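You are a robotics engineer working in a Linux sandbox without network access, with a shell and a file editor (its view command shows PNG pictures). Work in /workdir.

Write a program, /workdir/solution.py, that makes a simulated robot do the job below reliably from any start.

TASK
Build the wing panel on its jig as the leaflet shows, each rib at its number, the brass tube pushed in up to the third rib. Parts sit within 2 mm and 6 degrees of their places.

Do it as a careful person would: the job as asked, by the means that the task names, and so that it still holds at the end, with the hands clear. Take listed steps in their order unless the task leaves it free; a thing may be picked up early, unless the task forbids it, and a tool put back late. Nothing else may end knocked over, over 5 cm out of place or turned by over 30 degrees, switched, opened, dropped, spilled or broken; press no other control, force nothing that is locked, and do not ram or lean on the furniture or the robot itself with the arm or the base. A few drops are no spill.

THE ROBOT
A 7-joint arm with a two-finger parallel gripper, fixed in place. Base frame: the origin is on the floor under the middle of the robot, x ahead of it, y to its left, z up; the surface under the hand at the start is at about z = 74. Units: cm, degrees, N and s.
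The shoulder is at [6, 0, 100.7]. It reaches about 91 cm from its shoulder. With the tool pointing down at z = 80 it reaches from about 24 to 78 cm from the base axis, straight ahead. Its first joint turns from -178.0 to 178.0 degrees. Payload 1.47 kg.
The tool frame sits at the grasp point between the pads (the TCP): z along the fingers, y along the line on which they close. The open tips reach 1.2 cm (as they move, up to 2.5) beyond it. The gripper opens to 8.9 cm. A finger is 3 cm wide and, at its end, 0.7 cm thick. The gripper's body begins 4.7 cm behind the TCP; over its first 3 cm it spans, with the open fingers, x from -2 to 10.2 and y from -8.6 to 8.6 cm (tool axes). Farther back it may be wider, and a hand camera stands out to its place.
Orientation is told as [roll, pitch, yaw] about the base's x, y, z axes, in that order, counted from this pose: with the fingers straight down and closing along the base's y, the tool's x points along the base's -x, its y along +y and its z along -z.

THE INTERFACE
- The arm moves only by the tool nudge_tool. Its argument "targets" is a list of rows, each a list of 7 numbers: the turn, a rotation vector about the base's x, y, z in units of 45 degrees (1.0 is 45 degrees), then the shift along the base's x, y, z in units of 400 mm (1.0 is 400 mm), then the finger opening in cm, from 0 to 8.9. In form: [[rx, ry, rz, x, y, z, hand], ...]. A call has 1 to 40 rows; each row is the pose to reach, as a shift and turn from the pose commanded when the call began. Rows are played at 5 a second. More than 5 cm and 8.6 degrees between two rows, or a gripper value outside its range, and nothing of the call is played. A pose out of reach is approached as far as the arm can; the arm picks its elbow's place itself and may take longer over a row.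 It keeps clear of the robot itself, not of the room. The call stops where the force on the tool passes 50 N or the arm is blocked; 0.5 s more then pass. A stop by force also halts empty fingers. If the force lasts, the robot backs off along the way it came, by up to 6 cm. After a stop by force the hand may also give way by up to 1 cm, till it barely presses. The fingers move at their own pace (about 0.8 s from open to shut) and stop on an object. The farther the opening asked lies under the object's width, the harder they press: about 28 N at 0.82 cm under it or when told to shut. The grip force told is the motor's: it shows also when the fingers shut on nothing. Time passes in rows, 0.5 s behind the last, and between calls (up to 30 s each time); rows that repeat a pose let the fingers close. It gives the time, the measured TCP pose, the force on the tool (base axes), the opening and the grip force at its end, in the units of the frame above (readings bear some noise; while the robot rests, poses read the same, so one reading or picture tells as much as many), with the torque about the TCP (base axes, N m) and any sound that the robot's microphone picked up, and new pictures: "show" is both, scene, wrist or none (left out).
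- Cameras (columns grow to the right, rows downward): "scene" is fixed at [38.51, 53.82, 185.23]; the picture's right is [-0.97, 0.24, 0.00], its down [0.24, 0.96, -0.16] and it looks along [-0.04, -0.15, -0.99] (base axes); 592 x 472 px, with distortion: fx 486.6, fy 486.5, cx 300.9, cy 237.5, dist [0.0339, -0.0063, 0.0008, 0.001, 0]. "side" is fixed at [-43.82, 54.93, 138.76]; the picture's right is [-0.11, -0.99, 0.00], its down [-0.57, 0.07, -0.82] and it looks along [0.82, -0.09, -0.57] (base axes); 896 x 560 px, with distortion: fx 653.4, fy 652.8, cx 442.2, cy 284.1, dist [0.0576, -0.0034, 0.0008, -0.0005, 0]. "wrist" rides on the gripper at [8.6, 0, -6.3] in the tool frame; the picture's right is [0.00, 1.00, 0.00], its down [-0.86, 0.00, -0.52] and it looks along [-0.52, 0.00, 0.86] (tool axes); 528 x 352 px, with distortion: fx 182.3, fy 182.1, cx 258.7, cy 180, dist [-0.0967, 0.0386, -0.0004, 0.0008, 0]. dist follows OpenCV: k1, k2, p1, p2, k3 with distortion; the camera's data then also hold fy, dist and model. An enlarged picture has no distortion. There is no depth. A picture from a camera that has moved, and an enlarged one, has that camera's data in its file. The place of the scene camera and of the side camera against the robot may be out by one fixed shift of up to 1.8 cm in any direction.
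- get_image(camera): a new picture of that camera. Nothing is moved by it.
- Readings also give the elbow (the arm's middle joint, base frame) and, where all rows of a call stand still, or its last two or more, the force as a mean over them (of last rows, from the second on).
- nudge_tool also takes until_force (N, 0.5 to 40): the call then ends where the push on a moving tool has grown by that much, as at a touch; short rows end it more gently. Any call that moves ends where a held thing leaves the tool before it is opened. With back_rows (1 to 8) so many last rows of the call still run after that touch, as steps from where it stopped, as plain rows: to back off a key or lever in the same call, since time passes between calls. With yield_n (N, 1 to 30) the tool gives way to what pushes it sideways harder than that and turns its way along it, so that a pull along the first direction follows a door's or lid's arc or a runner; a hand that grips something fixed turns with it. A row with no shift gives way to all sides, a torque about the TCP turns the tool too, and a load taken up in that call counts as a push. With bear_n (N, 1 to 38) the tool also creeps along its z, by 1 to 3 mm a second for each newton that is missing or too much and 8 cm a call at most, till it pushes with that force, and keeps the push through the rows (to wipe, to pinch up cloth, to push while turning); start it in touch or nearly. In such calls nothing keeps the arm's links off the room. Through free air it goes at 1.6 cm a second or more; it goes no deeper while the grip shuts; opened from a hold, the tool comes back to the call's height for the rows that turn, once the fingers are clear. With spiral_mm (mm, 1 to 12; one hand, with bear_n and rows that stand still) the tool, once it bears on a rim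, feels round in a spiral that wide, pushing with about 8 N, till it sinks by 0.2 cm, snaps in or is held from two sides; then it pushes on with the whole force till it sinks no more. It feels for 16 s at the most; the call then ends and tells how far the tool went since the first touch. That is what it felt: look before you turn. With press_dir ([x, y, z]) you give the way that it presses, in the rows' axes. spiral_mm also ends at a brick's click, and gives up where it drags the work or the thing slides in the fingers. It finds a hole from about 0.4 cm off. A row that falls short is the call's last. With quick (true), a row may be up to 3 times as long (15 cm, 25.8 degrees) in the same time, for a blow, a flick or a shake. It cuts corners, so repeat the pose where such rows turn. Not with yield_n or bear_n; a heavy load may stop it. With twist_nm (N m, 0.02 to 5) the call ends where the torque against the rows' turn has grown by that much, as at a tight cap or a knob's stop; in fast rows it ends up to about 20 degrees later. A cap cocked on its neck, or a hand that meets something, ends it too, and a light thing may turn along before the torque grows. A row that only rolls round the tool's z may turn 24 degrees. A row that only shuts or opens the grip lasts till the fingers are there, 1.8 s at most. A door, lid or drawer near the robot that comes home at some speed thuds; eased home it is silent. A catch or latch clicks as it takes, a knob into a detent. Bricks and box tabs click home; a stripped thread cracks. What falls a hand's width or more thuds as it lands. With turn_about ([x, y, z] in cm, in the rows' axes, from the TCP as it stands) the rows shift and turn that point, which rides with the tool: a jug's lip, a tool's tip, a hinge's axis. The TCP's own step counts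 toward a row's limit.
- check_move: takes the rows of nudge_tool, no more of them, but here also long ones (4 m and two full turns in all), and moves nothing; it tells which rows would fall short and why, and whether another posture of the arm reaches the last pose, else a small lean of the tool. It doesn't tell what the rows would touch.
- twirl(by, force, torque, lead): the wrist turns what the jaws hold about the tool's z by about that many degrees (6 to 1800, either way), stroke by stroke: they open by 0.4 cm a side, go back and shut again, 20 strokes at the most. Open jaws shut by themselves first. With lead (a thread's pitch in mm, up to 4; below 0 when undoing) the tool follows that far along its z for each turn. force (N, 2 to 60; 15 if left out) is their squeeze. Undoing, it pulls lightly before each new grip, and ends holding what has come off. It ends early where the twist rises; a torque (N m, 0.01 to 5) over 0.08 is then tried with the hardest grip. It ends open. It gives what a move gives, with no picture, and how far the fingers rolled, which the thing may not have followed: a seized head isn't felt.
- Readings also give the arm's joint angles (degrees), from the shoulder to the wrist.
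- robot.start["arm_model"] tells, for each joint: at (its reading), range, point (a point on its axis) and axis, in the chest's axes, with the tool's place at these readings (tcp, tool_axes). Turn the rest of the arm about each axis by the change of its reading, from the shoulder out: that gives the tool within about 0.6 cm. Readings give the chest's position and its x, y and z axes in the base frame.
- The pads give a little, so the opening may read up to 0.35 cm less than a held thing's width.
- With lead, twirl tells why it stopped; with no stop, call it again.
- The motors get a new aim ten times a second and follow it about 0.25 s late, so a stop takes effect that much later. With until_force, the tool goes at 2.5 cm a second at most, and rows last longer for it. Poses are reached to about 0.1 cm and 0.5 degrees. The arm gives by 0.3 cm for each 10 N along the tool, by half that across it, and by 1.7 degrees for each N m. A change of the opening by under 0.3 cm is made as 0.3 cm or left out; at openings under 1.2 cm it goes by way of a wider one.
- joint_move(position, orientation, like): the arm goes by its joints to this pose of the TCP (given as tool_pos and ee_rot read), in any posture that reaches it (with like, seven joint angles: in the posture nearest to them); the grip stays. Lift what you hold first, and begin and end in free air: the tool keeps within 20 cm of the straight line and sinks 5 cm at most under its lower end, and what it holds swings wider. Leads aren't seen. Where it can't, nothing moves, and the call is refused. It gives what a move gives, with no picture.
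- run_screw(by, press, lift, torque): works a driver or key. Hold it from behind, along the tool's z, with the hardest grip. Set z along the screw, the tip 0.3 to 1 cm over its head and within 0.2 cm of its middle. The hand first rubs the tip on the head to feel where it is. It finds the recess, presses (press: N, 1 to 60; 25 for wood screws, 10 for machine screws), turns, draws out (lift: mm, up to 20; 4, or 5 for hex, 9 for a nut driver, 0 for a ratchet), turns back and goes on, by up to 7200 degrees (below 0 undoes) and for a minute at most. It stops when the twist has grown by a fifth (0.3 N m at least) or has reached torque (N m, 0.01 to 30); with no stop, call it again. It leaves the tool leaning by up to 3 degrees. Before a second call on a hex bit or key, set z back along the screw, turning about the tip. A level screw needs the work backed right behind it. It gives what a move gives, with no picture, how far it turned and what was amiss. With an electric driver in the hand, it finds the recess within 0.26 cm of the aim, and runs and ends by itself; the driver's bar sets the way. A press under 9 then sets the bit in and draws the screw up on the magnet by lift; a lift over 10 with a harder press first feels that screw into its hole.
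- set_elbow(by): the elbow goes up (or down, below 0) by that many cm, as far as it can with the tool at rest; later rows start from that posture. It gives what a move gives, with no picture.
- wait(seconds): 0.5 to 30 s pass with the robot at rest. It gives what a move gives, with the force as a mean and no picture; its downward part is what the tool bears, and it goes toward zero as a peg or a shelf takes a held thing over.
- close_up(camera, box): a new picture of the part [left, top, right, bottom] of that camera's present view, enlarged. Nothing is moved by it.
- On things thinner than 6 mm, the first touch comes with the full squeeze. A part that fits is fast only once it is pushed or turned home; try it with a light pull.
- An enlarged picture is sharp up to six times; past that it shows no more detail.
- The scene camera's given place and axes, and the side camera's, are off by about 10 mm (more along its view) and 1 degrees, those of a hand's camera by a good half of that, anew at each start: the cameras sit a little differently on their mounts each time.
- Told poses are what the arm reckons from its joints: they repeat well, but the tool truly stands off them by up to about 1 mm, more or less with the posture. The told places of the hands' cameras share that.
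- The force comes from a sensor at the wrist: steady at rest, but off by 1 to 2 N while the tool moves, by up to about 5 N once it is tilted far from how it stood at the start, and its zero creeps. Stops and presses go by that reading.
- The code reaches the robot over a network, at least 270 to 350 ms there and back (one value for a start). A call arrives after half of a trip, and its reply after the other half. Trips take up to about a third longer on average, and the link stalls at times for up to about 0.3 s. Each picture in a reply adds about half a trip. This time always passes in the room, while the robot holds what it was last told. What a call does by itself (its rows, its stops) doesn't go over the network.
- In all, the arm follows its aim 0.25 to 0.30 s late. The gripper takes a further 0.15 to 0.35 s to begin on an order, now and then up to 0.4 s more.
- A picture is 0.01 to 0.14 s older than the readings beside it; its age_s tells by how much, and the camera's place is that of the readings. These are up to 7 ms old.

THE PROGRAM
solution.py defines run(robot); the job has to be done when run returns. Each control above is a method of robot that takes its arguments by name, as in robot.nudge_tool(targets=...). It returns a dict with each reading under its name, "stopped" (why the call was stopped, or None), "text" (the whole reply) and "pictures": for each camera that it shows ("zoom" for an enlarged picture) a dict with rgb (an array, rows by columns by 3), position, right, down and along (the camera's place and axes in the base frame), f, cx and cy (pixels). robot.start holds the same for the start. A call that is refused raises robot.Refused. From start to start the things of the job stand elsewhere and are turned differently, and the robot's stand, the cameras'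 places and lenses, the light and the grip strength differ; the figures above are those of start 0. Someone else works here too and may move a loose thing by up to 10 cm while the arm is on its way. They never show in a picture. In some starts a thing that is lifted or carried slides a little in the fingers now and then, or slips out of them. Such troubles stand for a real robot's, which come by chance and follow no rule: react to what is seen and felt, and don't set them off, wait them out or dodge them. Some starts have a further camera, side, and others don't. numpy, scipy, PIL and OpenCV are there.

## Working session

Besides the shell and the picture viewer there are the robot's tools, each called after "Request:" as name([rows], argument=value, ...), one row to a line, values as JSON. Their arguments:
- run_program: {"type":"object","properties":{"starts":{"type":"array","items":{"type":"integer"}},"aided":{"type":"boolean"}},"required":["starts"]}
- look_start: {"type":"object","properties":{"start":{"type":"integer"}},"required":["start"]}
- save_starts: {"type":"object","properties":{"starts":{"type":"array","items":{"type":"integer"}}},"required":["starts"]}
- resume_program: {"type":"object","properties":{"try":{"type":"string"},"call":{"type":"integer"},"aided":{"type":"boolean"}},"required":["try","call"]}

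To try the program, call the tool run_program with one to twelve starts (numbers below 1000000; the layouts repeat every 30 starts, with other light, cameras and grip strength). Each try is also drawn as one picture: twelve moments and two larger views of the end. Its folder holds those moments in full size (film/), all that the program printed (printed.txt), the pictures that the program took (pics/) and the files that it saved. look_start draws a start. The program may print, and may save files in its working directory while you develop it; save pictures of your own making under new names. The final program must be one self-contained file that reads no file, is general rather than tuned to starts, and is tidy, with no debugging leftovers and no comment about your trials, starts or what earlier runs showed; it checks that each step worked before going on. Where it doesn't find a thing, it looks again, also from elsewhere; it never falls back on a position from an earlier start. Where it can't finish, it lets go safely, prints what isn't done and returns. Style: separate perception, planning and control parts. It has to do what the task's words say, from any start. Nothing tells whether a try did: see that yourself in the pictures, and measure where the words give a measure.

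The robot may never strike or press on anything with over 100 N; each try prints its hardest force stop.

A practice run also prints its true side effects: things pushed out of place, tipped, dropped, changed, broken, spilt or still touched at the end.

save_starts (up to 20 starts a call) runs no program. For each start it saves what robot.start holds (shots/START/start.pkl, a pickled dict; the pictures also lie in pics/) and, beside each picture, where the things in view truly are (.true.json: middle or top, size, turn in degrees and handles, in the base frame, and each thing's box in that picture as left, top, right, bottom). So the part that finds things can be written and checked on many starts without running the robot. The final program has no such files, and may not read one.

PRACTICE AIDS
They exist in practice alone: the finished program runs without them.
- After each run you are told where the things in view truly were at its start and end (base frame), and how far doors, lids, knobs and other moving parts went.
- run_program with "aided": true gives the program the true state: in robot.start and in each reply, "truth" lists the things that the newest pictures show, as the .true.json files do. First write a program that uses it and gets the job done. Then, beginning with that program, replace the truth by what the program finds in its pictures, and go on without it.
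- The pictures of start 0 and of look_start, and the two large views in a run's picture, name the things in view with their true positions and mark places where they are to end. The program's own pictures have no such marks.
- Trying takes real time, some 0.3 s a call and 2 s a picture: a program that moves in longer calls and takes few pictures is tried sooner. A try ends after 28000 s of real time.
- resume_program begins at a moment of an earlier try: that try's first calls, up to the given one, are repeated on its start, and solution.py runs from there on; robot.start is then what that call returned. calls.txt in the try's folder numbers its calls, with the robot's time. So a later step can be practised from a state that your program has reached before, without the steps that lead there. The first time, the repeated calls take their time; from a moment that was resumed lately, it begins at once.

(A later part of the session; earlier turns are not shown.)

```bash
cd /workdir; cat src/00_head.py src/10_geometry.py src/20_kit.py
```

```text
"""Builds the wing panel on its jig.

The order is the leaflet's: lower spar, ribs W1 to W8, servo mount, servo, stringers and
upper spar, joiner tube. Every part is found in the hand camera's pictures by fitting its
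outline, is measured again in the fingers together with the jig, is set down by feel and is
checked where it sits.

Lengths are in cm and angles in degrees. Poses are 4 x 4 matrices, in the board's frame
unless named otherwise: x along the span from W1 to W8, y from the ribs' noses to their
tails, z up from the green mat.
"""
import contextlib
import copy
import itertools
from collections import Counter
from dataclasses import dataclass, replace

import cv2
import numpy as np
from scipy import ndimage
from scipy.optimize import least_squares
from scipy.spatial.transform import Rotation


class Trouble(Exception):
    """A step did not work out."""


class Slip(Trouble):
    """What was held has left the fingers."""


# ======================================================================================
# Geometry
# ======================================================================================

def pose(place=(0, 0, 0), axes=np.eye(3)):
    result = np.eye(4)
    result[:3, :3], result[:3, 3] = axes, place
    return result


def shift(x=0.0, y=0.0, z=0.0):
    return pose((x, y, z))


def turn(axis, angle):
    return pose(axes=Rotation.from_euler(axis, angle, degrees=True).as_matrix())


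def motion(step):
    """The pose for three shifts and a rotation vector."""
    return pose(step[:3], Rotation.from_rotvec(step[3:], degrees=True).as_matrix())


def step_of(change):
    return np.r_[change[:3, 3], Rotation.from_matrix(change[:3, :3]).as_rotvec(degrees=True)]


def inverse(frame):
    return pose(-frame[:3, 3] @ frame[:3, :3], frame[:3, :3].T)


def carry(frame, points):
    return np.asarray(points, float) @ frame[:3, :3].T + frame[:3, 3]


def gap(first, second):
    """Distance and angle between two poses."""
    step = step_of(inverse(first) @ second)
    return np.linalg.norm(step[:3]), np.linalg.norm(step[3:])


def blend(first, second, share):
    return first @ motion(share * step_of(inverse(first) @ second))


def unit(vectors):
    vectors = np.asarray(vectors, float)
    return vectors / (np.linalg.norm(vectors, axis=-1, keepdims=True) + 1e-12)


def wrap(angle):
    return (angle + 180.0) % 360.0 - 180.0


def bearing(vector):
    return np.degrees(np.arctan2(vector[1], vector[0]))


def circle(u, v, radius, corners=16):
    angles = (np.arange(corners) + 0.5) * 2 * np.pi / corners
    return np.c_[u + radius * np.cos(angles), v + radius * np.sin(angles)]


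def oblong(u0, u1, v0, v1, bevel=0.0):
    if not bevel:
        return [(u0, v0), (u1, v0), (u1, v1), (u0, v1)]
    return [(u0 + bevel, v0), (u1 - bevel, v0), (u1, v0 + bevel), (u1, v1 - bevel),
            (u1 - bevel, v1), (u0 + bevel, v1), (u0, v1 - bevel), (u0, v0 + bevel)]


class Prism:
    """An outline with holes, drawn out along one axis. `order` names the outline's two
    axes and then that one."""

    def __init__(self, order, outline, low, high, holes=()):
        self.order = ["xyz".index(name) for name in order]
        self.low, self.high = min(low, high), max(low, high)
        self.rings = [self._wound(outline, 1)] + [self._wound(hole, -1) for hole in holes]
        self.starts = np.vstack(self.rings)
        self.sides = np.vstack([np.roll(ring, -1, axis=0) - ring for ring in self.rings])
        self.least = self._lift(self.starts.min(axis=0), self.low)
        self.most = self._lift(self.starts.max(axis=0), self.high)

    @staticmethod
    def _wound(ring, sense):
        ring = np.array(ring, float)
        area = cv2.contourArea(ring.astype(np.float32), oriented=True)
        return ring if area * sense > 0 else ring[::-1]

    def _lift(self, flat, height):
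        point = np.zeros(3)
        point[self.order] = flat[0], flat[1], height
        return point

    def _holds(self, flat):
        offset = flat[:, None] - self.starts
        spans = (offset[..., 1] < 0) != (offset[..., 1] < self.sides[:, 1])
        side = offset[..., 0] * self.sides[:, 1] - offset[..., 1] * self.sides[:, 0]
        return (spans & ((side < 0) == (self.sides[:, 1] > 0))).sum(axis=1) % 2 == 1

    def contains(self, points):
        height = points[:, self.order[2]]
        return (height > self.low) & (height < self.high) & self._holds(points[:, self.order[:2]])

    def edges(self):
        """Yields each edge's two ends and the normals of the two faces that meet in it."""
        for ring in self.rings:
            sides = unit(np.roll(ring, -1, axis=0) - ring)
            normals = [self._lift((side[1], -side[0]), 0) for side in sides]
            for k, corner in enumerate(ring):
                for height, sign in ((self.low, -1), (self.high, 1)):
                    yield (self._lift(corner, height), self._lift(ring[(k + 1) % len(ring)], height),
                           normals[k], self._lift((0, 0), sign))
                yield self._lift(corner, self.low), self._lift(corner, self.high), normals[k - 1], normals[k]

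    def hides(self, points, eye):
        """Which of the points this prism hides from the eye."""
        rays = eye - points
        rays[np.abs(rays) < 1e-9] = 1e-9
        bounds = np.stack([(self.least - points) / rays, (self.most - points) / rays])
        enter = np.maximum(bounds.min(axis=0).max(axis=1), 0)
        leave = np.minimum(bounds.max(axis=0).min(axis=1), 1)
        hidden = enter < leave
        if hidden.any():
            first = (points + enter[:, None] * rays)[hidden][:, self.order[:2]]
            path = ((leave - enter)[:, None] * rays)[hidden][:, None, self.order[:2]]
            offset = self.starts - first[:, None]
            cross = path[..., 0] * self.sides[:, 1] - path[..., 1] * self.sides[:, 0] + 1e-12
            on_path = (offset[..., 0] * self.sides[:, 1] - offset[..., 1] * self.sides[:, 0]) / cross
            on_side = (offset[..., 0] * path[..., 1] - offset[..., 1] * path[..., 0]) / cross
            cuts = (np.abs(on_path - 0.5) < 0.5) & (np.abs(on_side - 0.5) < 0.5)
            hidden[hidden] = cuts.any(axis=1) | self._holds(first + path[:, 0] / 2)
        return hidden

    def distance(self, points, limit):
        """The least distance of the points, below zero if one lies inside; at most `limit`."""
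        points = points[((points > self.least - limit) & (points < self.most + limit)).all(axis=1)]
        if not len(points):
            return limit
        flat, height = points[:, self.order[:2]], points[:, self.order[2]]
        offset = flat[:, None] - self.starts
        along = np.clip((offset * self.sides).sum(axis=2) / (self.sides ** 2).sum(axis=1), 0, 1)
        across = np.linalg.norm(offset - along[..., None] * self.sides, axis=2).min(axis=1)
        across[self._holds(flat)] *= -1
        beyond = np.maximum(self.low - height, height - self.high)
        outside = np.hypot(np.maximum(across, 0), np.maximum(beyond, 0))
        return min(limit, (outside + np.minimum(np.maximum(across, beyond), 0)).min())


def block(x0, x1, y0, y1, z0, z1):
    return Prism("xyz", oblong(x0, x1, y0, y1), z0, z1)


class Shape:
    """A body made of prisms, with points strewn along its edges."""

    def __init__(self, prisms, spacing=0.2):
        self.prisms = list(prisms)
        rows = []
        for prism in self.prisms:
            for start, end, left, right in prism.edges():
                length = np.linalg.norm(end - start)
                count = max(1, round(length / spacing))
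                places = start + np.outer((np.arange(count) + 0.5) / count, end - start)
                rest = np.r_[(end - start) / count, left, right]
                rows.append(np.c_[places, np.tile(rest, (count, 1))])
        self.points, self.strides, self.left, self.right = np.split(np.vstack(rows), 4, axis=1)
        self.least = np.min([prism.least for prism in self.prisms], axis=0)
        self.most = np.max([prism.most for prism in self.prisms], axis=0)
        self.corners = np.array(list(itertools.product(*zip(self.least, self.most))))
        beside, across = (self.contains(self.points + 0.003 * side * (self.left - self.right)) for side in (1, -1))
        self.seam = (beside | across) & ~self.contains(self.points + 0.003 * (self.left + self.right))

    def contains(self, points):
        return np.any([prism.contains(points) for prism in self.prisms], axis=0)

    def detail(self, kept):
        """The same body, with only those edge points left to be looked for."""
        result = copy.copy(self)
        result.seam = self.seam | ~kept
        return result

    def outline(self, eye):
        """Which edge points lie on a contour, and which on a sharp crease that faces the eye."""
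        rays = eye - self.points
        left, right = (rays * self.left).sum(axis=1) > 0, (rays * self.right).sum(axis=1) > 0
        sharp = (self.left * self.right).sum(axis=1) < 0.8
        return (left != right) & ~self.seam, left & right & sharp & ~self.seam

    def hides(self, points, eye):
        hidden = np.zeros(len(points), bool)
        for prism in self.prisms:
            hidden |= prism.hides(points, eye)
        return hidden

    def distance(self, points, limit):
        points = points[((points > self.least - limit) & (points < self.most + limit)).all(axis=1)]
        return min(prism.distance(points, limit) for prism in self.prisms) if len(points) else limit


def lever_arms(shape):
    """How far a shape reaches from each of its three axes."""
    squares = (shape.corners ** 2).max(axis=0)
    return np.sqrt(squares.sum() - squares)


def clearance(bodies, others, limit=1.0):
    """The least gap between two lists of (shape, pose); at most `limit`."""
    for (shape, frame), (other, other_frame) in itertools.product(bodies, others):
        relative = inverse(other_frame) @ frame
        corners = carry(relative, shape.corners)
        reach = max(limit, 0.01)
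        if (corners.min(axis=0) < other.most + reach).all() and (corners.max(axis=0) > other.least - reach).all():
            limit = min(limit, other.distance(carry(relative, shape.points), reach),
                        shape.distance(carry(inverse(relative), other.points), reach))
    return limit


# ======================================================================================
# The kit and the gripper
# ======================================================================================

MAT_HEIGHT = 75.5        # the mat over the floor, as a first guess
TABLE_Z = -1.5
BENCH_END = 57.0
JIG_TOP = 1.6
SLOT_FLOOR = 2.6         # the ribs and the lower spar rest at this height
SPAR_LINE = 3.3
RIB_PITCH = 4.5
RIB_THICKNESS = 0.3
STAND_FLOOR = 0.6
STAND_TOP = 1.2
STAND_WIDTH = 1.36
STAND_LINE = 2.0         # where the ribs' spar notches lie in their stands
STANDS = [side * (25.5 + 5.2 * k) for side in (-1, 1) for k in range(4)]
RACK_TOP = 1.2
FINGER_WIDTH = 3.1
WIDE_OPEN = 8.9
CRADLE = (-32.0, -11.0, 1.4)
TUBE_HOLE = (-1.6, 1.1)
FRONT_NOTCH, MAIN_NOTCH, REAR_NOTCH, MOUNT_NOTCH = (-3.1, 1.5), (0.0, 1.82), (4.2, 1.0), (2.1, 1.22)


def station(index):
    return (index - 3.5) * RIB_PITCH


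def rib_tail(index):
    return 12.5 - 0.75 * index


def fork(middle, slot, width, foot, floor, top, flare=0.15):
    """The outline of a block with a flared slot."""
    half = [(slot / 2, floor), (slot / 2, top - 0.25), (slot / 2 + flare, top), (width / 2, top), (width / 2, foot)]
    return [(middle + u, v) for u, v in half] + [(middle - u, v) for u, v in reversed(half)]


def rib_shape(index):
    """A rib; its origin is the middle of the lower spar notch's mouth."""
    tail = rib_tail(index)
    aft = np.linspace(0, 1, 11)
    crest = np.vstack([[(-4.0, 1.69), (-3.3, 2.03), (-2.4, 2.21), (-1.4, 2.35)], np.c_[aft * tail, 2.4 - 2 * aft ** 1.72]])

    def top(y):
        return np.interp(y, *crest.T)

    notches = [(*FRONT_NOTCH, 0.54), (*MAIN_NOTCH, 0.64), (*REAR_NOTCH, 0.54)]
    if index in (3, 4):
        notches.append((*MOUNT_NOTCH, 2.04))
    back = [[tuple(corner)] for corner in crest if all(abs(corner[0] - y) > width / 2 + 0.11 for y, _, width in notches)]
    for y, floor, width in notches:
        walls = []
        for side in (-1, 1):
            wall, lip = y + side * width / 2, y + side * (width / 2 + 0.1)
            flared = side * y <= 0
            rim = [(lip, top(lip)), (wall, top(lip) - 0.17)] if flared else [(wall, top(wall))]
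            walls += (rim + [(wall, floor)])[::-side]
        back.append(walls)
    belly = [(tail, 0), (0.42, 0), (0.32, 0.15), (0.32, 0.6), (-0.32, 0.6), (-0.32, 0.15), (-0.42, 0),
             (-3.9, 0), (-4.4, 0.25), (-4.6, 0.75), (-4.35, 1.35)]
    holes = [circle(*TUBE_HOLE, 0.35, 28)] if index < 2 else []
    outline = belly + [corner for piece in sorted(back) for corner in piece]
    return Shape([Prism("yzx", outline, -RIB_THICKNESS / 2, RIB_THICKNESS / 2, holes)], 0.15)


def rod_shape(side):
    return Shape([Prism("yzx", oblong(-side / 2, side / 2, -side / 2, side / 2), -18, 18)], 0.15)


def mount_shape():
    """The mount; its origin is the middle of its bounding box, like the servo's."""
    plate = Prism("xyz", oblong(-2.6, 2.6, -1, 1), 0.25, 0.55, [oblong(-1.18, 1.18, -0.63, 0.63)])
    return Shape([plate, block(-2.05, 2.05, 0.63, 1, -0.55, 0.25), block(-2.05, 2.05, -1, -0.63, -0.55, 0.25)], 0.1)


def servo_shape():
    """The servo, with its hub toward +x."""
    case = [block(-1.15, 1.15, -0.48, 0.48, -1.24, 0.88), block(-1.03, 1.03, -0.6, 0.6, -1.24, 0.88),
            block(-1.03, 1.03, -0.48, 0.48, -1.4, 1.0)]
    labels, flange = block(-0.91, 0.91, -0.605, 0.605, -1.21, -0.2), block(-1.6, 1.6, -0.55, 0.55, 0.03, 0.18)
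    hub = [Prism("xyz", circle(0.5, 0, 0.51), 1.0, 1.26), Prism("xyz", circle(0.5, 0, 0.58), 1.26, 1.36)]
    return Shape([*case, labels, flange, *hub], 0.08)


def jig_shape():
    prisms = [block(-19.5, 19.5, -3.5, 16.5, 0, JIG_TOP)]
    for index in range(8):
        clip = fork(station(index), 0.34, 1.34, JIG_TOP, SLOT_FLOOR, 3.3)
        for y in (SPAR_LINE - 3.8, SPAR_LINE + rib_tail(index) - 1.4):
            prisms.append(Prism("xzy", clip, y - 0.5, y + 0.5))
    for side in (-1, 1):
        prisms.append(Prism("yzx", fork(SPAR_LINE, 0.64, 1.44, JIG_TOP, SLOT_FLOOR, 3.3), side * 16.9, side * 17.9))
        prisms.append(Prism("xyz", oblong(side * 18.3 - 0.25, side * 18.3 + 0.25, 2.58, 4.02), JIG_TOP, 3.27))
    return Shape(prisms, 0.25)


def stands_shape():
    """The ribs' stands, the rods' rack and the tube's cradle."""
    prisms = [Prism("xzy", fork(x, 0.36, STAND_WIDTH, 0, STAND_FLOOR, STAND_TOP), y - 0.6, y + 0.6)
              for x in STANDS for y in (-1.0, 7.6)]
    prisms += [block(x - 0.6, x + 0.6, -16.4, -4.8, 0, RACK_TOP) for x in (-13, 13)]
    prisms += [Prism("yzx", fork(-11, 0.66, 1.44, 0, 1.1, 1.55), x - 0.4, x + 0.4) for x in (-36, -28)]
    return Shape(prisms, 0.3)


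JIG = jig_shape()
STAND_SET = stands_shape()
BOARD = Shape([block(-45, 45, -17, 17, TABLE_Z, 0)], 0.5)
TABLE = Shape([block(-80, 80, -18.5, 50, TABLE_Z - 3, TABLE_Z)], 5.0)
KEEP_OUT = Shape([Prism("yzx", [(19, TABLE_Z), (32, 30), (45, 30), (45, TABLE_Z)], -25, 26),      # the leaflet
                  block(36, 62, 19, 46, TABLE_Z, 8)], 1.0)                                       # the rag
FURNITURE = [(shape, np.eye(4)) for shape in (JIG, STAND_SET, BOARD, TABLE, KEEP_OUT)]


def ground_height(x, y):
    on_board = (np.abs(x) < 45) & (np.abs(y) < 17)
    on_jig = (np.abs(x) < 19.5) & (np.abs(y - 6.5) < 10)
    return np.where(on_jig, JIG_TOP, np.where(on_board, 0.0, TABLE_Z))


def finger_reach(opening):
    """How far the finger tips reach beyond the grasp point."""
    return float(np.interp(opening, (0, 1, 2, 3.5, 5, 7, 8.9), (2.5, 2.55, 2.57, 2.52, 2.35, 1.92, 1.2)))


def finger_shape():
    """One finger; its origin is the middle of the pad's front edge, and y points outward."""
    backing = [(0.7, 0), (1.35, -1.2), (1.35, -4.2), (0.7, -4.2)]
    knuckle = [(0.35, -3.9), (1.65, -3.9), (1.9, -4.7), (4.6, -5.8), (4.6, -7.4), (0.35, -7.4)]
    pad = block(-FINGER_WIDTH / 2, FINGER_WIDTH / 2, 0, 0.7, -5.3, 0)
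    return Shape([pad, Prism("yzx", backing, -1.15, 1.15), Prism("yzx", knuckle, -1.7, 1.7)], 0.2)


FINGER = finger_shape()
PALM = Shape([block(-2, 2.6, -5, 5, -11, -4.7), block(-5, 5, -5, 5, -22, -9), block(2.6, 10.2, -2, 2, -12, -7.5)], 1.0)
CAMERA_BODY = Shape([block(7, 10.2, -2.2, 2.2, -9, -4.7)], 1.0)


def finger_bodies(tool, opening):
    return [(FINGER, tool @ turn("z", angle) @ shift(0, opening / 2, finger_reach(opening))) for angle in (0, 180)]


def gripper_bodies(tool, opening):
    return finger_bodies(tool, opening) + [(PALM, tool), (CAMERA_BODY, tool)]


RODS = ("spar", "stringer")
LONG = (*RODS, "tube")
SMALL = ("mount", "servo")
WOODEN = ("rib", "spar", "mount")


@dataclass(eq=False)
class Part:
    name: str
    kind: str
    shape: Shape
    seat: np.ndarray            # where it is to end
    pose: np.ndarray = None     # where it was last seen, if it isn't in the fingers
    trace: np.ndarray = None    # the pose at which to look first when it is missing
    done: bool = False
    visited: tuple = ()         # the poses from which it has been picked up


def surroundings(parts, without=None):
    """All that stands on the table, as far as it is known."""
    return FURNITURE + [(part.shape, part.pose) for part in parts if part is not without and part.pose is not None]


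def make_parts():
    """The parts in the leaflet's order."""
    def on_ribs(x, spot, lift):
        return shift(x, SPAR_LINE + spot[0], SLOT_FLOOR + spot[1] + lift)

    spar, stringer = rod_shape(0.6), rod_shape(0.5)
    tube = Shape([Prism("yzx", circle(0, 0, 0.3, 24), -6, 6)], 0.15)
    ribs = [Part(f"rib W{k + 1}", "rib", rib_shape(k), on_ribs(station(k), (0, 0), 0)) for k in range(8)]
    return [Part("lower spar", "spar", spar, on_ribs(0, (0, 0), 0.3)), *ribs,
            Part("servo mount", "mount", mount_shape(), on_ribs(0, MOUNT_NOTCH, -0.25)),
            Part("servo", "servo", servo_shape(), on_ribs(0, MOUNT_NOTCH, 0.28)),
            Part("rear stringer", "stringer", stringer, on_ribs(0, REAR_NOTCH, 0.25)),
            Part("front stringer", "stringer", stringer, on_ribs(0, FRONT_NOTCH, 0.25)),
            Part("upper spar", "spar", spar, on_ribs(0, MAIN_NOTCH, 0.3)),
            Part("joiner tube", "tube", tube, on_ribs(station(2) - RIB_THICKNESS / 2 - 6, TUBE_HOLE, 0))]
```

```bash
cd /workdir; cat src/50_plan.py
```

```text
# ======================================================================================
# Planning: grasps and places
# ======================================================================================

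UP = np.array([0.0, 0.0, 1.0])
SAFE_HEIGHT = 6.6       # what travels stays over this
SAG = 0.06              # how far a carried part may come to hang down, for each cm from the fingers
TUBE_STUB = 1.3         # the tube is let go this far short of W3, and then pushed
TURNING_LEAN = 62       # a quarter turn begins at this lean, so that the camera ends clear of the mat
TURNING_DROP = 0.3
OVERHANG = 1.3          # a flat rib that sticks out this far over a stand's side tips up against it
PARKING = [(33, -10), (39, -10), (28, -10), (33, 13), (-32, 13)]


def hand(heading, lean=0.0):
    """The tool pointing down with its camera toward `heading`; a lean swings the tips that way."""
    return turn("z", heading) @ turn("x", 180) @ turn("y", lean)


def split_heading(tool):
    """A tool's heading, and the least tilt that takes the upright tool to it."""
    tilt = Rotation.align_vectors([tool[:3, 2]], [-UP])[0]
    return bearing(tilt.inv().apply(tool[:3, 0])), tilt.as_rotvec(degrees=True)


def lowest(bodies):
    return min(carry(frame, shape.corners if shape in (PALM, CAMERA_BODY) else shape.points)[:, 2].min()
               for shape, frame in bodies)


def raised(frame, height):
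    return shift(z=height) @ frame


def drawn_back(tool, distance):
    """The pose moved as nearly upward as the plane of the pads allows."""
    return shift(*distance * unit(UP - tool[2, 1] * tool[:3, 1])) @ tool


@dataclass
class Grasp:
    grip: np.ndarray            # the tool's pose in the part's frame
    width: float
    cost: float = 0.0
    shallow: bool = False       # whether the tips have to feel their way down to the ground
    swing: np.ndarray = None    # how the shutting pads move the part, in its own frame

    def gripped(self, frame):
        """Where a part that lay at that pose is once the pads have shut."""
        return frame if self.swing is None else frame @ self.swing

    def tool(self, frame):
        return self.gripped(frame) @ self.grip

    @property
    def span(self):
        """The room that the part takes between the open pads."""
        return self.width if self.swing is None else self.width + 0.9


@dataclass
class Move:
    action: str                 # "seat", "thread", "lay", "straighten" or "drag"
    part: Part
    grasp: Grasp
    opening: float              # of the fingers on their way to the part
    target: np.ndarray          # where the part is let go


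def pinch(tips, axes, width, cost=0.0):
    return Grasp(shift(*tips) @ axes @ shift(z=-finger_reach(width)), width, cost)


def squared(hold, planned):
    """A part's pose in the tool's frame once the pads have pressed it flat between them, as planned."""
    normal = hold[:3, :3] @ planned[1, :3]
    result = pose(hold[:3, 3], Rotation.align_vectors([(0, 1, 0)], [normal])[0].as_matrix() @ hold[:3, :3])
    result[1, 3] = planned[1, 3]
    return result


def corner_rise(lean):
    """How far the middle of a leaning finger tip lies over its lower corner."""
    return FINGER_WIDTH / 2 * abs(np.sin(np.radians(lean)))


def seating_grasps(part):
    """The grasps with which a part can be put in its place."""
    if part.kind == "rib":
        return [pinch((0, y, z + corner_rise(lean)), hand(90, lean), RIB_THICKNESS, lean / 20 + abs(y - 2.7) / 4 + z)
                for lean in range(0, 45, 5) for y in (2.7, 3.4, 2.12, 4.5, 0.8, 6.3) for z in (0.3, 0.9)]
    if part.kind == "tube":
        return [pinch((-6.2, 0, -0.5), hand(180), 0.6)]
    if part.kind == "mount":
        return [pinch((x, 0, z), hand(heading, lean), 2.0, abs(x) + z + abs(lean) / 20)
                for heading in (180, 0) for x in (0, 0.35, -0.35) for z in (-0.3, -0.1, 0.1) for lean in (0, 12, -12)]
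    if part.kind == "servo":
        return [pinch((x, 0, 0.25), hand(heading), 1.2, abs(x)) for heading in (180, 0) for x in (0, 0.35, -0.35)]
    side = part.shape.most[1] * 2
    return [pinch((x, 0, -side / 2 - depth), hand(heading), side, abs(x) / 12 + (heading == 0) * 0.1 - depth)
            for heading in (180, 0) for x in RIB_PITCH * np.array([0, 1, -1]) for depth in (0.55, 0.2, -0.1)]


def pinches(shape, frame, axis, centre, offsets, insets, leans):
    """Yields grasps from above that shut along one axis of a shape which lies at that pose. They sit
    at the offsets from the centre, and the tips stay short of the shape's underside by the insets."""
    rise, across = frame[2, :3], np.eye(3)[axis]
    down = unit(rise[axis] * across - rise)
    for side, offset in itertools.product((1, -1) if abs(rise[axis]) < 0.75 else (), offsets):
        upright = pose(centre, np.c_[side * np.cross(across, down), side * across, down]) @ shift(x=offset)
        points = carry(inverse(upright), shape.points)
        depths = points[np.abs(points[:, 0]) < FINGER_WIDTH / 2, 2]
        for inset, lean in itertools.product(insets if len(depths) else (), leans):
            tips = upright @ shift(z=depths.max() - inset - corner_rise(lean)) @ turn("y", lean)
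            points = carry(inverse(tips), shape.points)
            bite = points[(np.abs(points[:, 0]) < FINGER_WIDTH / 2) & (points[:, 2] < 0)]
            depth = -bite[:, 2].min(initial=0)
            if 0.17 < depth < 3.7:
                width = np.ptp(bite[:, 1])
                cost = abs(offset) / max(offsets) + abs(lean) / 25 + inset + 0.4 / depth + width / 8 + 2 * abs(rise[axis])
                grip = tips @ shift(0, bite[:, 1].min() + width / 2, -finger_reach(width))
                yield Grasp(grip, width, cost, depth < 0.45)


def handling_grasps(part):
    """Grasps for taking a part, however it lies, to where it can be gripped anew."""
    shape, frame, origin = part.shape, part.pose, np.zeros(3)
    if part.kind in LONG:
        return list(pinches(shape, frame, 1, origin, shape.most[0] * np.linspace(-0.6, 0.6, 9), (-0.3, 0.1), (0, 20, -20)))
    if part.kind in SMALL:
        return [grasp for axis in range(3) for grasp in
                pinches(shape, frame, axis, origin, (0, 0.8, -0.8, 1.6, -1.6), (0.15, 0.45, 0.8), (0, 25, -25, 45, -45))]
    edges = pinches(shape, frame, 2, origin, (0, 1.2, -1.2, 2.4, -2.4), (0.1,), (0, 12, -12, 24, -24))
    tilt = np.degrees(np.arctan2(frame[2, 0], abs(frame[2, 2]))) * np.sign(frame[2, 2])
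    swing = shift(z=1.6) @ turn("y", np.clip(tilt, -25, 25)) @ shift(z=-1.6) if abs(tilt) > 8 else None
    faces = pinches(shape, frame if swing is None else frame @ swing, 0, (0, 1.5, 0), (0, 1.5, -1.5, 3, -3),
                    (0.5, 0.9, 1.3), (0, 15, -15, 30, -30)) if abs(tilt) < 65 else ()
    return [*(replace(grasp, swing=swing) for grasp in faces), *(replace(grasp, cost=grasp.cost + 3) for grasp in edges)]


def presses(part):
    """Yields poses of the shut fingers on top of a part, as grasps."""
    points = carry(part.pose, part.shape.points)
    first, middle, last = landmarks(part, part.pose)
    for lean, aside, share, side in itertools.product((0, 20, 35, -20), (0, 0.5, -0.5), (0, 0.15, -0.15), (0, 180)):
        spot = middle + share * (last - first)
        spot[2] = points[np.linalg.norm(points[:, :2] - spot[:2], axis=1) < 1.8, 2].max()
        corner = shift(np.sign(lean) * FINGER_WIDTH / 2, aside, -finger_reach(0))
        yield Grasp(inverse(part.pose) @ shift(*spot) @ hand(bearing(last - first) + side, lean) @ corner, 0.0)


def laid(part, axes, x=0.0, y=0.0):
    """The pose of a part that rests on the mat with its middle at that place, turned as `axes`."""
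    points = carry(axes, part.shape.points)
    low, high = points.min(axis=0), points.max(axis=0)
    return shift(x - (low[0] + high[0]) / 2, y - (low[1] + high[1]) / 2, -low[2]) @ axes


def resting_axes(frame):
    """How a small part that lies so is to be laid down: with the same side up, and ready
    for a quarter turn toward upright from the +x side."""
    axis = np.abs(frame[2, :3]).argmax()
    up, ahead = np.eye(3)[axis] * np.sign(frame[2, axis]), np.eye(3)[0 if axis == 2 else 2]
    return pose(axes=np.array([ahead, np.cross(up, ahead), up]))


def is_upright(frame):
    return resting_axes(frame)[2, 2] > 0.5


def turning_grasp(part):
    """A grasp for the quarter turn, as deep as the mat allows before and after it."""
    axes = resting_axes(part.pose)
    corners = carry(axes, part.shape.corners)
    x, _, z = corners.min(axis=0) + 0.14
    tips = (x - TURNING_DROP + corner_rise(90 - TURNING_LEAN), 0, z + corner_rise(TURNING_LEAN))
    grasp = pinch(tips, hand(180, TURNING_LEAN), np.ptp(corners[:, 1]))
    return Grasp(inverse(axes) @ grasp.grip, grasp.width)


def rests(part, frame):
    """Places, the best first, where a part that is now at that pose can be laid down to be gripped anew."""
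    if part.kind == "rib":
        stands = sorted(STANDS, key=lambda x: abs(x - 20))
        tipping = [shift(x + side * (STAND_WIDTH / 2 + OVERHANG), 3.3, STAND_TOP + RIB_THICKNESS / 2) @ turn("y", -90 * side)
                   for x in stands for side in (1, -1)]
        return [shift(x, STAND_LINE, STAND_FLOOR) for x in stands] + tipping
    if part.kind == "tube":
        return [shift(*CRADLE) @ turn("z", yaw) for yaw in (0, 180)]
    if part.kind in RODS:
        return [shift(0, y, RACK_TOP + part.shape.most[2]) @ turn("z", yaw)
                for y in (-12.2, -9.1, -15.3, -5.9) for yaw in (0, 180)]
    axes = resting_axes(frame)
    return [laid(part, turn("z", yaw) @ axes, x, y) for x, y in PARKING for yaw in (0, 180)[:1 + int(abs(axes[2, 2]))]]


def parkings(part, hold, width):
    """Poses in which a part, held so by an upright tool, comes down on the open mat."""
    frames = [laid(part, pose(axes=(hand(heading) @ hold)[:3, :3]), x, y) for heading in (180, 0) for x, y in PARKING]
    return [raised(frame, max(0.0, 0.15 - lowest(finger_bodies(frame @ inverse(hold), width)))) for frame in frames]


def nearest_twin(part, frame):
    """Of the poses that look alike for this part, the one most like its seat's. A rod is taken
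    to lie level across its width."""
    if part.kind in ("rib", "servo"):
        return frame
    if part.kind in LONG:
        across = unit(np.cross(UP, frame[:3, 0]))
        frame = pose(frame[:3, 3], np.c_[frame[:3, 0], across, np.cross(frame[:3, 0], across)])
    return frame if frame[0, 0] > 0 else frame @ turn("z", 180)


def landmarks(part, frame):
    """A part's one end, its middle and its other end."""
    middle = (part.shape.least + part.shape.most) / 2
    half = (part.shape.most - part.shape.least) / 2
    return carry(frame, middle + np.outer((-1, 0, 1), half * (half == half.max())))


def displacement(part, frame, other):
    return np.linalg.norm(landmarks(part, frame) - landmarks(part, other), axis=1).max()


def is_within(part, frame, limits, angle=180):
    """Whether a part's landmarks are that near to where that pose has them, along the three axes."""
    return (part.pose is not None and gap(part.pose, frame)[1] < angle
            and (np.abs(landmarks(part, part.pose) - landmarks(part, frame)) < limits).all())


def is_in_stand(part):
    return any(is_within(part, shift(x, STAND_LINE, STAND_FLOOR), (0.3, 2.5, 0.3), 8) for x in STANDS)


def is_threaded(part):
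    """Whether the part is the tube and runs through the holes of W1 and W2."""
    return part.kind == "tube" and is_within(part, part.seat, (4.2, 0.4, 0.4))


def is_askew(part):
    """Whether the part is a rib that stands in its clips, but leans."""
    return part.kind == "rib" and is_within(part, part.seat, (0.45, 0.3, 0.25), 18) and not is_seated(part)


def is_free_to_slide(part):
    """Whether the part is one of the upper rods, which have no end stops."""
    return part.kind in RODS and part.seat[2, 3] > SLOT_FLOOR + 1


def is_seated(part):
    if part.kind == "tube":
        return is_within(part, part.seat, (0.3, 0.4, 0.4))
    return is_within(part, part.seat, (0.15 if is_free_to_slide(part) else 0.3, 0.25, 0.2), 4 if part.kind == "rib" else 5)


def lies_under(part, frame, others):
    lifted = [(part.shape, raised(frame, height)) for height in np.arange(0.3, 3, 0.15)]
    return clearance(lifted, [(other.shape, other.pose) for other in others], 0.1) < -0.04


def next_probe(felt, first, span):
    """Where to feel for a seat next, or None: by the deepest try so far, on the side to which the part
    was pushed there. `felt` lists each try's place, how far it fell short, and that push."""
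    if not felt:
        return first
    least = min(short for _, short, _ in felt)
    place, _, push = next(result for result in felt if result[1] < least + 0.05)
    lattice = [first + 0.08 * np.array(steps) for steps in itertools.product(*(range(-count, count + 1) for count in span))]
    fresh = [probe for probe in lattice if not any(np.allclose(probe, result[0]) for result in felt)]
    return min(fresh, key=lambda probe: np.linalg.norm(probe - place - 0.04 * np.clip(push, -1.5, 1.5)), default=None)


# ======================================================================================
# Planning: ways and moves
# ======================================================================================

class Planner:
    """Chooses views, grasps and ways, from the arm's build and from what stands on the table."""

    def __init__(self, model, parts):
        points, axes = np.array(model["point"]), np.array(model["axis"])
        self.span = np.linalg.norm(points[3] - points[1]) + np.linalg.norm(points[5] - points[3])
        offset = np.array(model["tcp"]) - points[5]
        self.hand_length = abs(offset @ axes[6])
        self.wrist_offset = np.linalg.norm(np.cross(offset, axes[6]))
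        self.shoulder = None        # known once the board is
        self.parts = parts

    # ---------------------------------------------------------------- the arm

    def twist(self, tool):
        """The tool's heading against the direction in which the arm points."""
        return wrap(split_heading(tool)[0] - bearing(tool[:3, 3] - self.shoulder))

    def reaches(self, tool):
        flange = carry(tool, (0, 0, -self.hand_length))
        inward = self.shoulder - flange
        wrist = flange + self.wrist_offset * unit(inward - (inward @ tool[:3, 2]) * tool[:3, 2])
        stretch = np.linalg.norm(wrist - self.shoulder)
        return tool[2, 2] < -0.4 and 20 < stretch < self.span - 1.3 and abs(self.twist(tool)) < 160

    def clear_pose(self):
        """A pose high over the board, straight ahead of the shoulder."""
        return shift(self.shoulder[0], 0, 30) @ hand(90)

    def aloft(self, tool, load=None):
        """The pose raised, if need be, to where the hand and its load pass over everything."""
        low = lowest(gripper_bodies(tool, 2.0))
        if load:
            low = min(low, lowest([(load[0], tool @ load[1])]) - SAG * lever_arms(load[0]).max())
        return raised(tool, max(0.0, SAFE_HEIGHT - low))

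    def way(self, start, twist, goal, opening, load=None):
        """Poses from `start`, where the wrist has the given twist, over everything to above the goal."""
        ends = [self.aloft(tool, load) for tool in (start, goal)]
        twists = (twist, self.twist(goal))
        headings = [bearing(tool[:3, 3] - self.shoulder) + angle for tool, angle in zip(ends, twists)]
        headings = [near + wrap(split_heading(tool)[0] - near) for tool, near in zip(ends, headings)]
        tilts = [split_heading(tool)[1] for tool in ends]
        swing = max(abs(headings[1] - headings[0]), np.linalg.norm(tilts[1] - tilts[0]))
        count = 2 + int(max(gap(*ends)[0] / 8, swing / 15))
        for bow in (0, -4, 4, -8, -14):
            poses = []
            for share in np.linspace(0, 1, count):
                place = ends[0][:3, 3] * (1 - share) + ends[1][:3, 3] * share + (0, bow * np.sin(np.pi * share), 0)
                tilt = motion(np.r_[0, 0, 0, tilts[0] * (1 - share) + tilts[1] * share])
                tool = shift(*place) @ tilt @ hand(headings[0] * (1 - share) + headings[1] * share)
                poses.append(self.aloft(tool, load))
            bodies = [body for tool in poses[1:-1] for body in gripper_bodies(tool, opening)]
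            bodies += [(load[0], tool @ load[1]) for tool in poses[1:-1] if load]
            if clearance(bodies, [(KEEP_OUT, np.eye(4))]) > 0.3:
                break
        return poses

    def viewpoint(self, mount, target, headings, distance, leans):
        """A free pose from which the camera looks at the target, for the first heading that has one."""
        for heading, lean, extra in itertools.product(headings, (*leans, 15, 30, 42), (0, 4)):
            axes = hand(heading, lean)
            tool = self.aloft(shift(*(target - carry(axes @ mount, (0, 0, distance + extra)))) @ axes)
            if self.reaches(tool) and clearance(gripper_bodies(tool, WIDE_OPEN), [(KEEP_OUT, np.eye(4))]) > 0.5:
                return tool
        return None

    # ---------------------------------------------------------------- room

    def room(self, part, tool, opening):
        """The gap that the gripper keeps to everything but the part, on its way to the pose."""
        others, least = surroundings(self.parts, part), 0.5
        for distance in (0, 0.7, 1.5, 3):
            if least > 0:
                least = clearance(gripper_bodies(drawn_back(tool, distance), opening), others, least)
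        return least

    def has_room(self, part, tool, opening, least):
        return self.reaches(tool) and self.reaches(raised(tool, 6)) and self.room(part, tool, opening) > least

    def widest_opening(self, part, tool, width, spare):
        """The opening that leaves most room on both sides of the fingers, and that room."""
        room, opening = max((min(extra / 2, self.room(part, tool, width + extra)), width + extra) for extra in spare)
        return opening, room

    def unplaced(self, without):
        return [part for part in self.parts if part is not without and part.pose is not None and not part.done]

    def is_built_in(self, part, frame):
        """Whether that pose is about the part's seat, and a part of a later step is seated on it."""
        later = [other for other in self.parts[self.parts.index(part) + 1:] if other.done]
        return displacement(part, frame, part.seat) < 1 and lies_under(part, frame, later)

    def is_pinned(self, part):
        """Whether the part can't be lifted without lifting another."""
        if part.kind != "tube" and displacement(part, part.pose, part.seat) < 1:
            return self.is_built_in(part, part.pose) or lies_under(part, part.pose, self.unplaced(part))
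        return lies_under(part, part.pose, [other for other in self.parts if other is not part and other.pose is not None])

    def vacant(self, part, targets, ignored=None):
        """Those of the targets that leave room for the fingers beside the other loose parts."""
        others = [(other.shape, other.pose) for other in self.unplaced(part) if other is not ignored]
        return [target for target in targets if clearance([(part.shape, target)], others, 2.5) > 2.2
                and clearance([(part.shape, target)], FURNITURE, 0.1) > -0.05]

    # ---------------------------------------------------------------- moves

    def openings(self, part, grasps, least):
        """Yields the grasps that leave the fingers that much room, the best first, each with its opening."""
        for grasp in sorted(grasps, key=lambda grasp: grasp.cost):
            tool = drawn_back(grasp.tool(part.pose), 0.2 * grasp.shallow)
            if self.has_room(part, tool, grasp.span, least):
                opening, room = self.widest_opening(part, tool, grasp.span, (1.3, 0.9, 0.6, 0.4))
                if room > least:
                    yield grasp, opening

    def transfers(self, action, part, grasps, targets, least):
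        """Yields the moves that take a part to one of the targets or, without any, to the open mat."""
        for grasp, opening in () if self.is_pinned(part) else self.openings(part, grasps, least):
            for target in self.vacant(part, parkings(part, inverse(grasp.grip), grasp.width)) if targets is None else targets:
                if self.has_room(part, drawn_back(target @ grasp.grip, 0.2 * grasp.shallow), grasp.width + 0.5, least / 2):
                    yield Move(action, part, grasp, opening, target)
                    break

    def straightenings(self, part):
        """Yields moves that pinch a leaning rib upright where it stands."""
        grasps = [replace(grasp, swing=inverse(part.pose) @ part.seat) for grasp in seating_grasps(part)]
        for grasp, opening in self.openings(part, grasps, 0.1):
            yield Move("straighten", part, grasp, opening, part.seat)

    def rightings(self, part):
        """Yields moves that give a small part a quarter turn toward upright, if it lies ready for that."""
        axes = resting_axes(part.pose)
        if not is_upright(part.pose) and gap(pose(axes=part.pose[:3, :3]), axes)[1] < 25:
            spots = [laid(part, turn("y", -90) @ axes, x, y) for x, y in PARKING]
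            targets = [raised(spot, TURNING_DROP) for spot in self.vacant(part, spots)]
            yield from self.transfers("lay", part, [turning_grasp(part)], targets, 0.05)

    def clearings(self, part, grasps):
        """Yields moves that take other loose parts from over a part, or from where its best grasp needs room."""
        needed = [(part.shape, raised(part.pose, height)) for height in (0, 0.5, 1)]
        for grasp in sorted(grasps, key=lambda grasp: grasp.cost)[:1]:
            needed += finger_bodies(grasp.tool(part.pose), grasp.span + 1.3)

        def leeway(other, frame):
            return clearance([(other.shape, frame)], needed, 0.35)

        for other in self.unplaced(part):
            if leeway(other, other.pose) < 0.2:
                spots = rests(other, other.pose)
                if other.kind in RODS:
                    lines = sorted([other.pose[1, 3], *np.arange(-15.8, -5.2, 0.7)], key=lambda y: abs(y - other.pose[1, 3]))
                    spots = [shift(x, y, RACK_TOP + other.shape.most[2]) for y in lines if y < -5.2 for x in (0, -4.7, 4.7)]
                spots = [spot for spot in self.vacant(other, spots, part) if leeway(other, spot) > 0.25]
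                yield from self.transfers("lay", other, handling_grasps(other), spots, 0.1)

    def drags(self, part, grasps):
        """Yields moves that slide a part, under the shut fingers, to where one of its best grasps has room."""
        others = surroundings(self.parts, part)
        touching = min(0.0, clearance([(part.shape, raised(part.pose, 0.15))], others, 0.1))
        grasps = sorted(grasps, key=lambda grasp: grasp.cost)[:8]
        press = next((grasp for grasp in presses(part) if self.has_room(part, grasp.tool(part.pose), 0, 0.1)), None)
        first, _, last = landmarks(part, part.pose)
        for distance, angle in itertools.product((1, 2, 4, 7, 11), range(0, 360, 45)) if press else ():
            way = distance * turn("z", bearing(last - first) + angle)[:3, 0]
            frames = [shift(*share * way) @ part.pose for share in np.linspace(1, 0, 2 * distance, endpoint=False)]
            if (np.abs(landmarks(part, frames[0])[1, :2]) < (BENCH_END - 5, 16)).all() \
                    and clearance([(part.shape, raised(frame, 0.15)) for frame in frames], others, 0.1) > touching - 0.03 \
                    and all(self.has_room(part, press.tool(frame), 0, 0.1) for frame in frames) \
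                    and any(self.has_room(part, drawn_back(grasp.tool(frames[0]), 0.2), grasp.span + 0.9, 0.22) for grasp in grasps):
                yield Move("drag", part, press, 0.0, frames[0])

    def moves(self, part):
        """Yields the moves that bring a part nearer to its seat, the best first."""
        if is_askew(part):
            yield from self.straightenings(part)
        if self.is_built_in(part, part.pose):
            return
        action, seat = ("thread", shift(x=-TUBE_STUB) @ part.seat) if part.kind == "tube" else ("seat", part.seat)
        grasps = handling_grasps(part)
        elsewhere = [rest for rest in self.vacant(part, rests(part, part.pose)) if displacement(part, rest, part.pose) > 1]
        elsewhere.sort(key=lambda rest: sum(displacement(part, rest, old) < 1 for old in part.visited[1:]))
        for least in (0.22, 0.07):
            if part.kind != "rib" or is_in_stand(part):
                yield from self.transfers(action, part, seating_grasps(part), [seat], least)
            if part.kind in SMALL:
                yield from self.rightings(part)
            yield from self.transfers("lay", part, grasps, elsewhere, least)
            yield from self.clearings(part, grasps)
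        yield from self.transfers("lay", part, grasps, None, 0.07)
        yield from self.drags(part, grasps)

    def way_out(self, part, frame, hold, width):
        """A place where a held part, now at that pose, can be laid down."""
        fallback = parkings(part, hold, width)
        return next((rest for rest in self.vacant(part, rests(part, frame) + fallback)
                     if self.has_room(part, drawn_back(rest @ inverse(hold), 0.2), width + 0.5, 0)), fallback[0])
```

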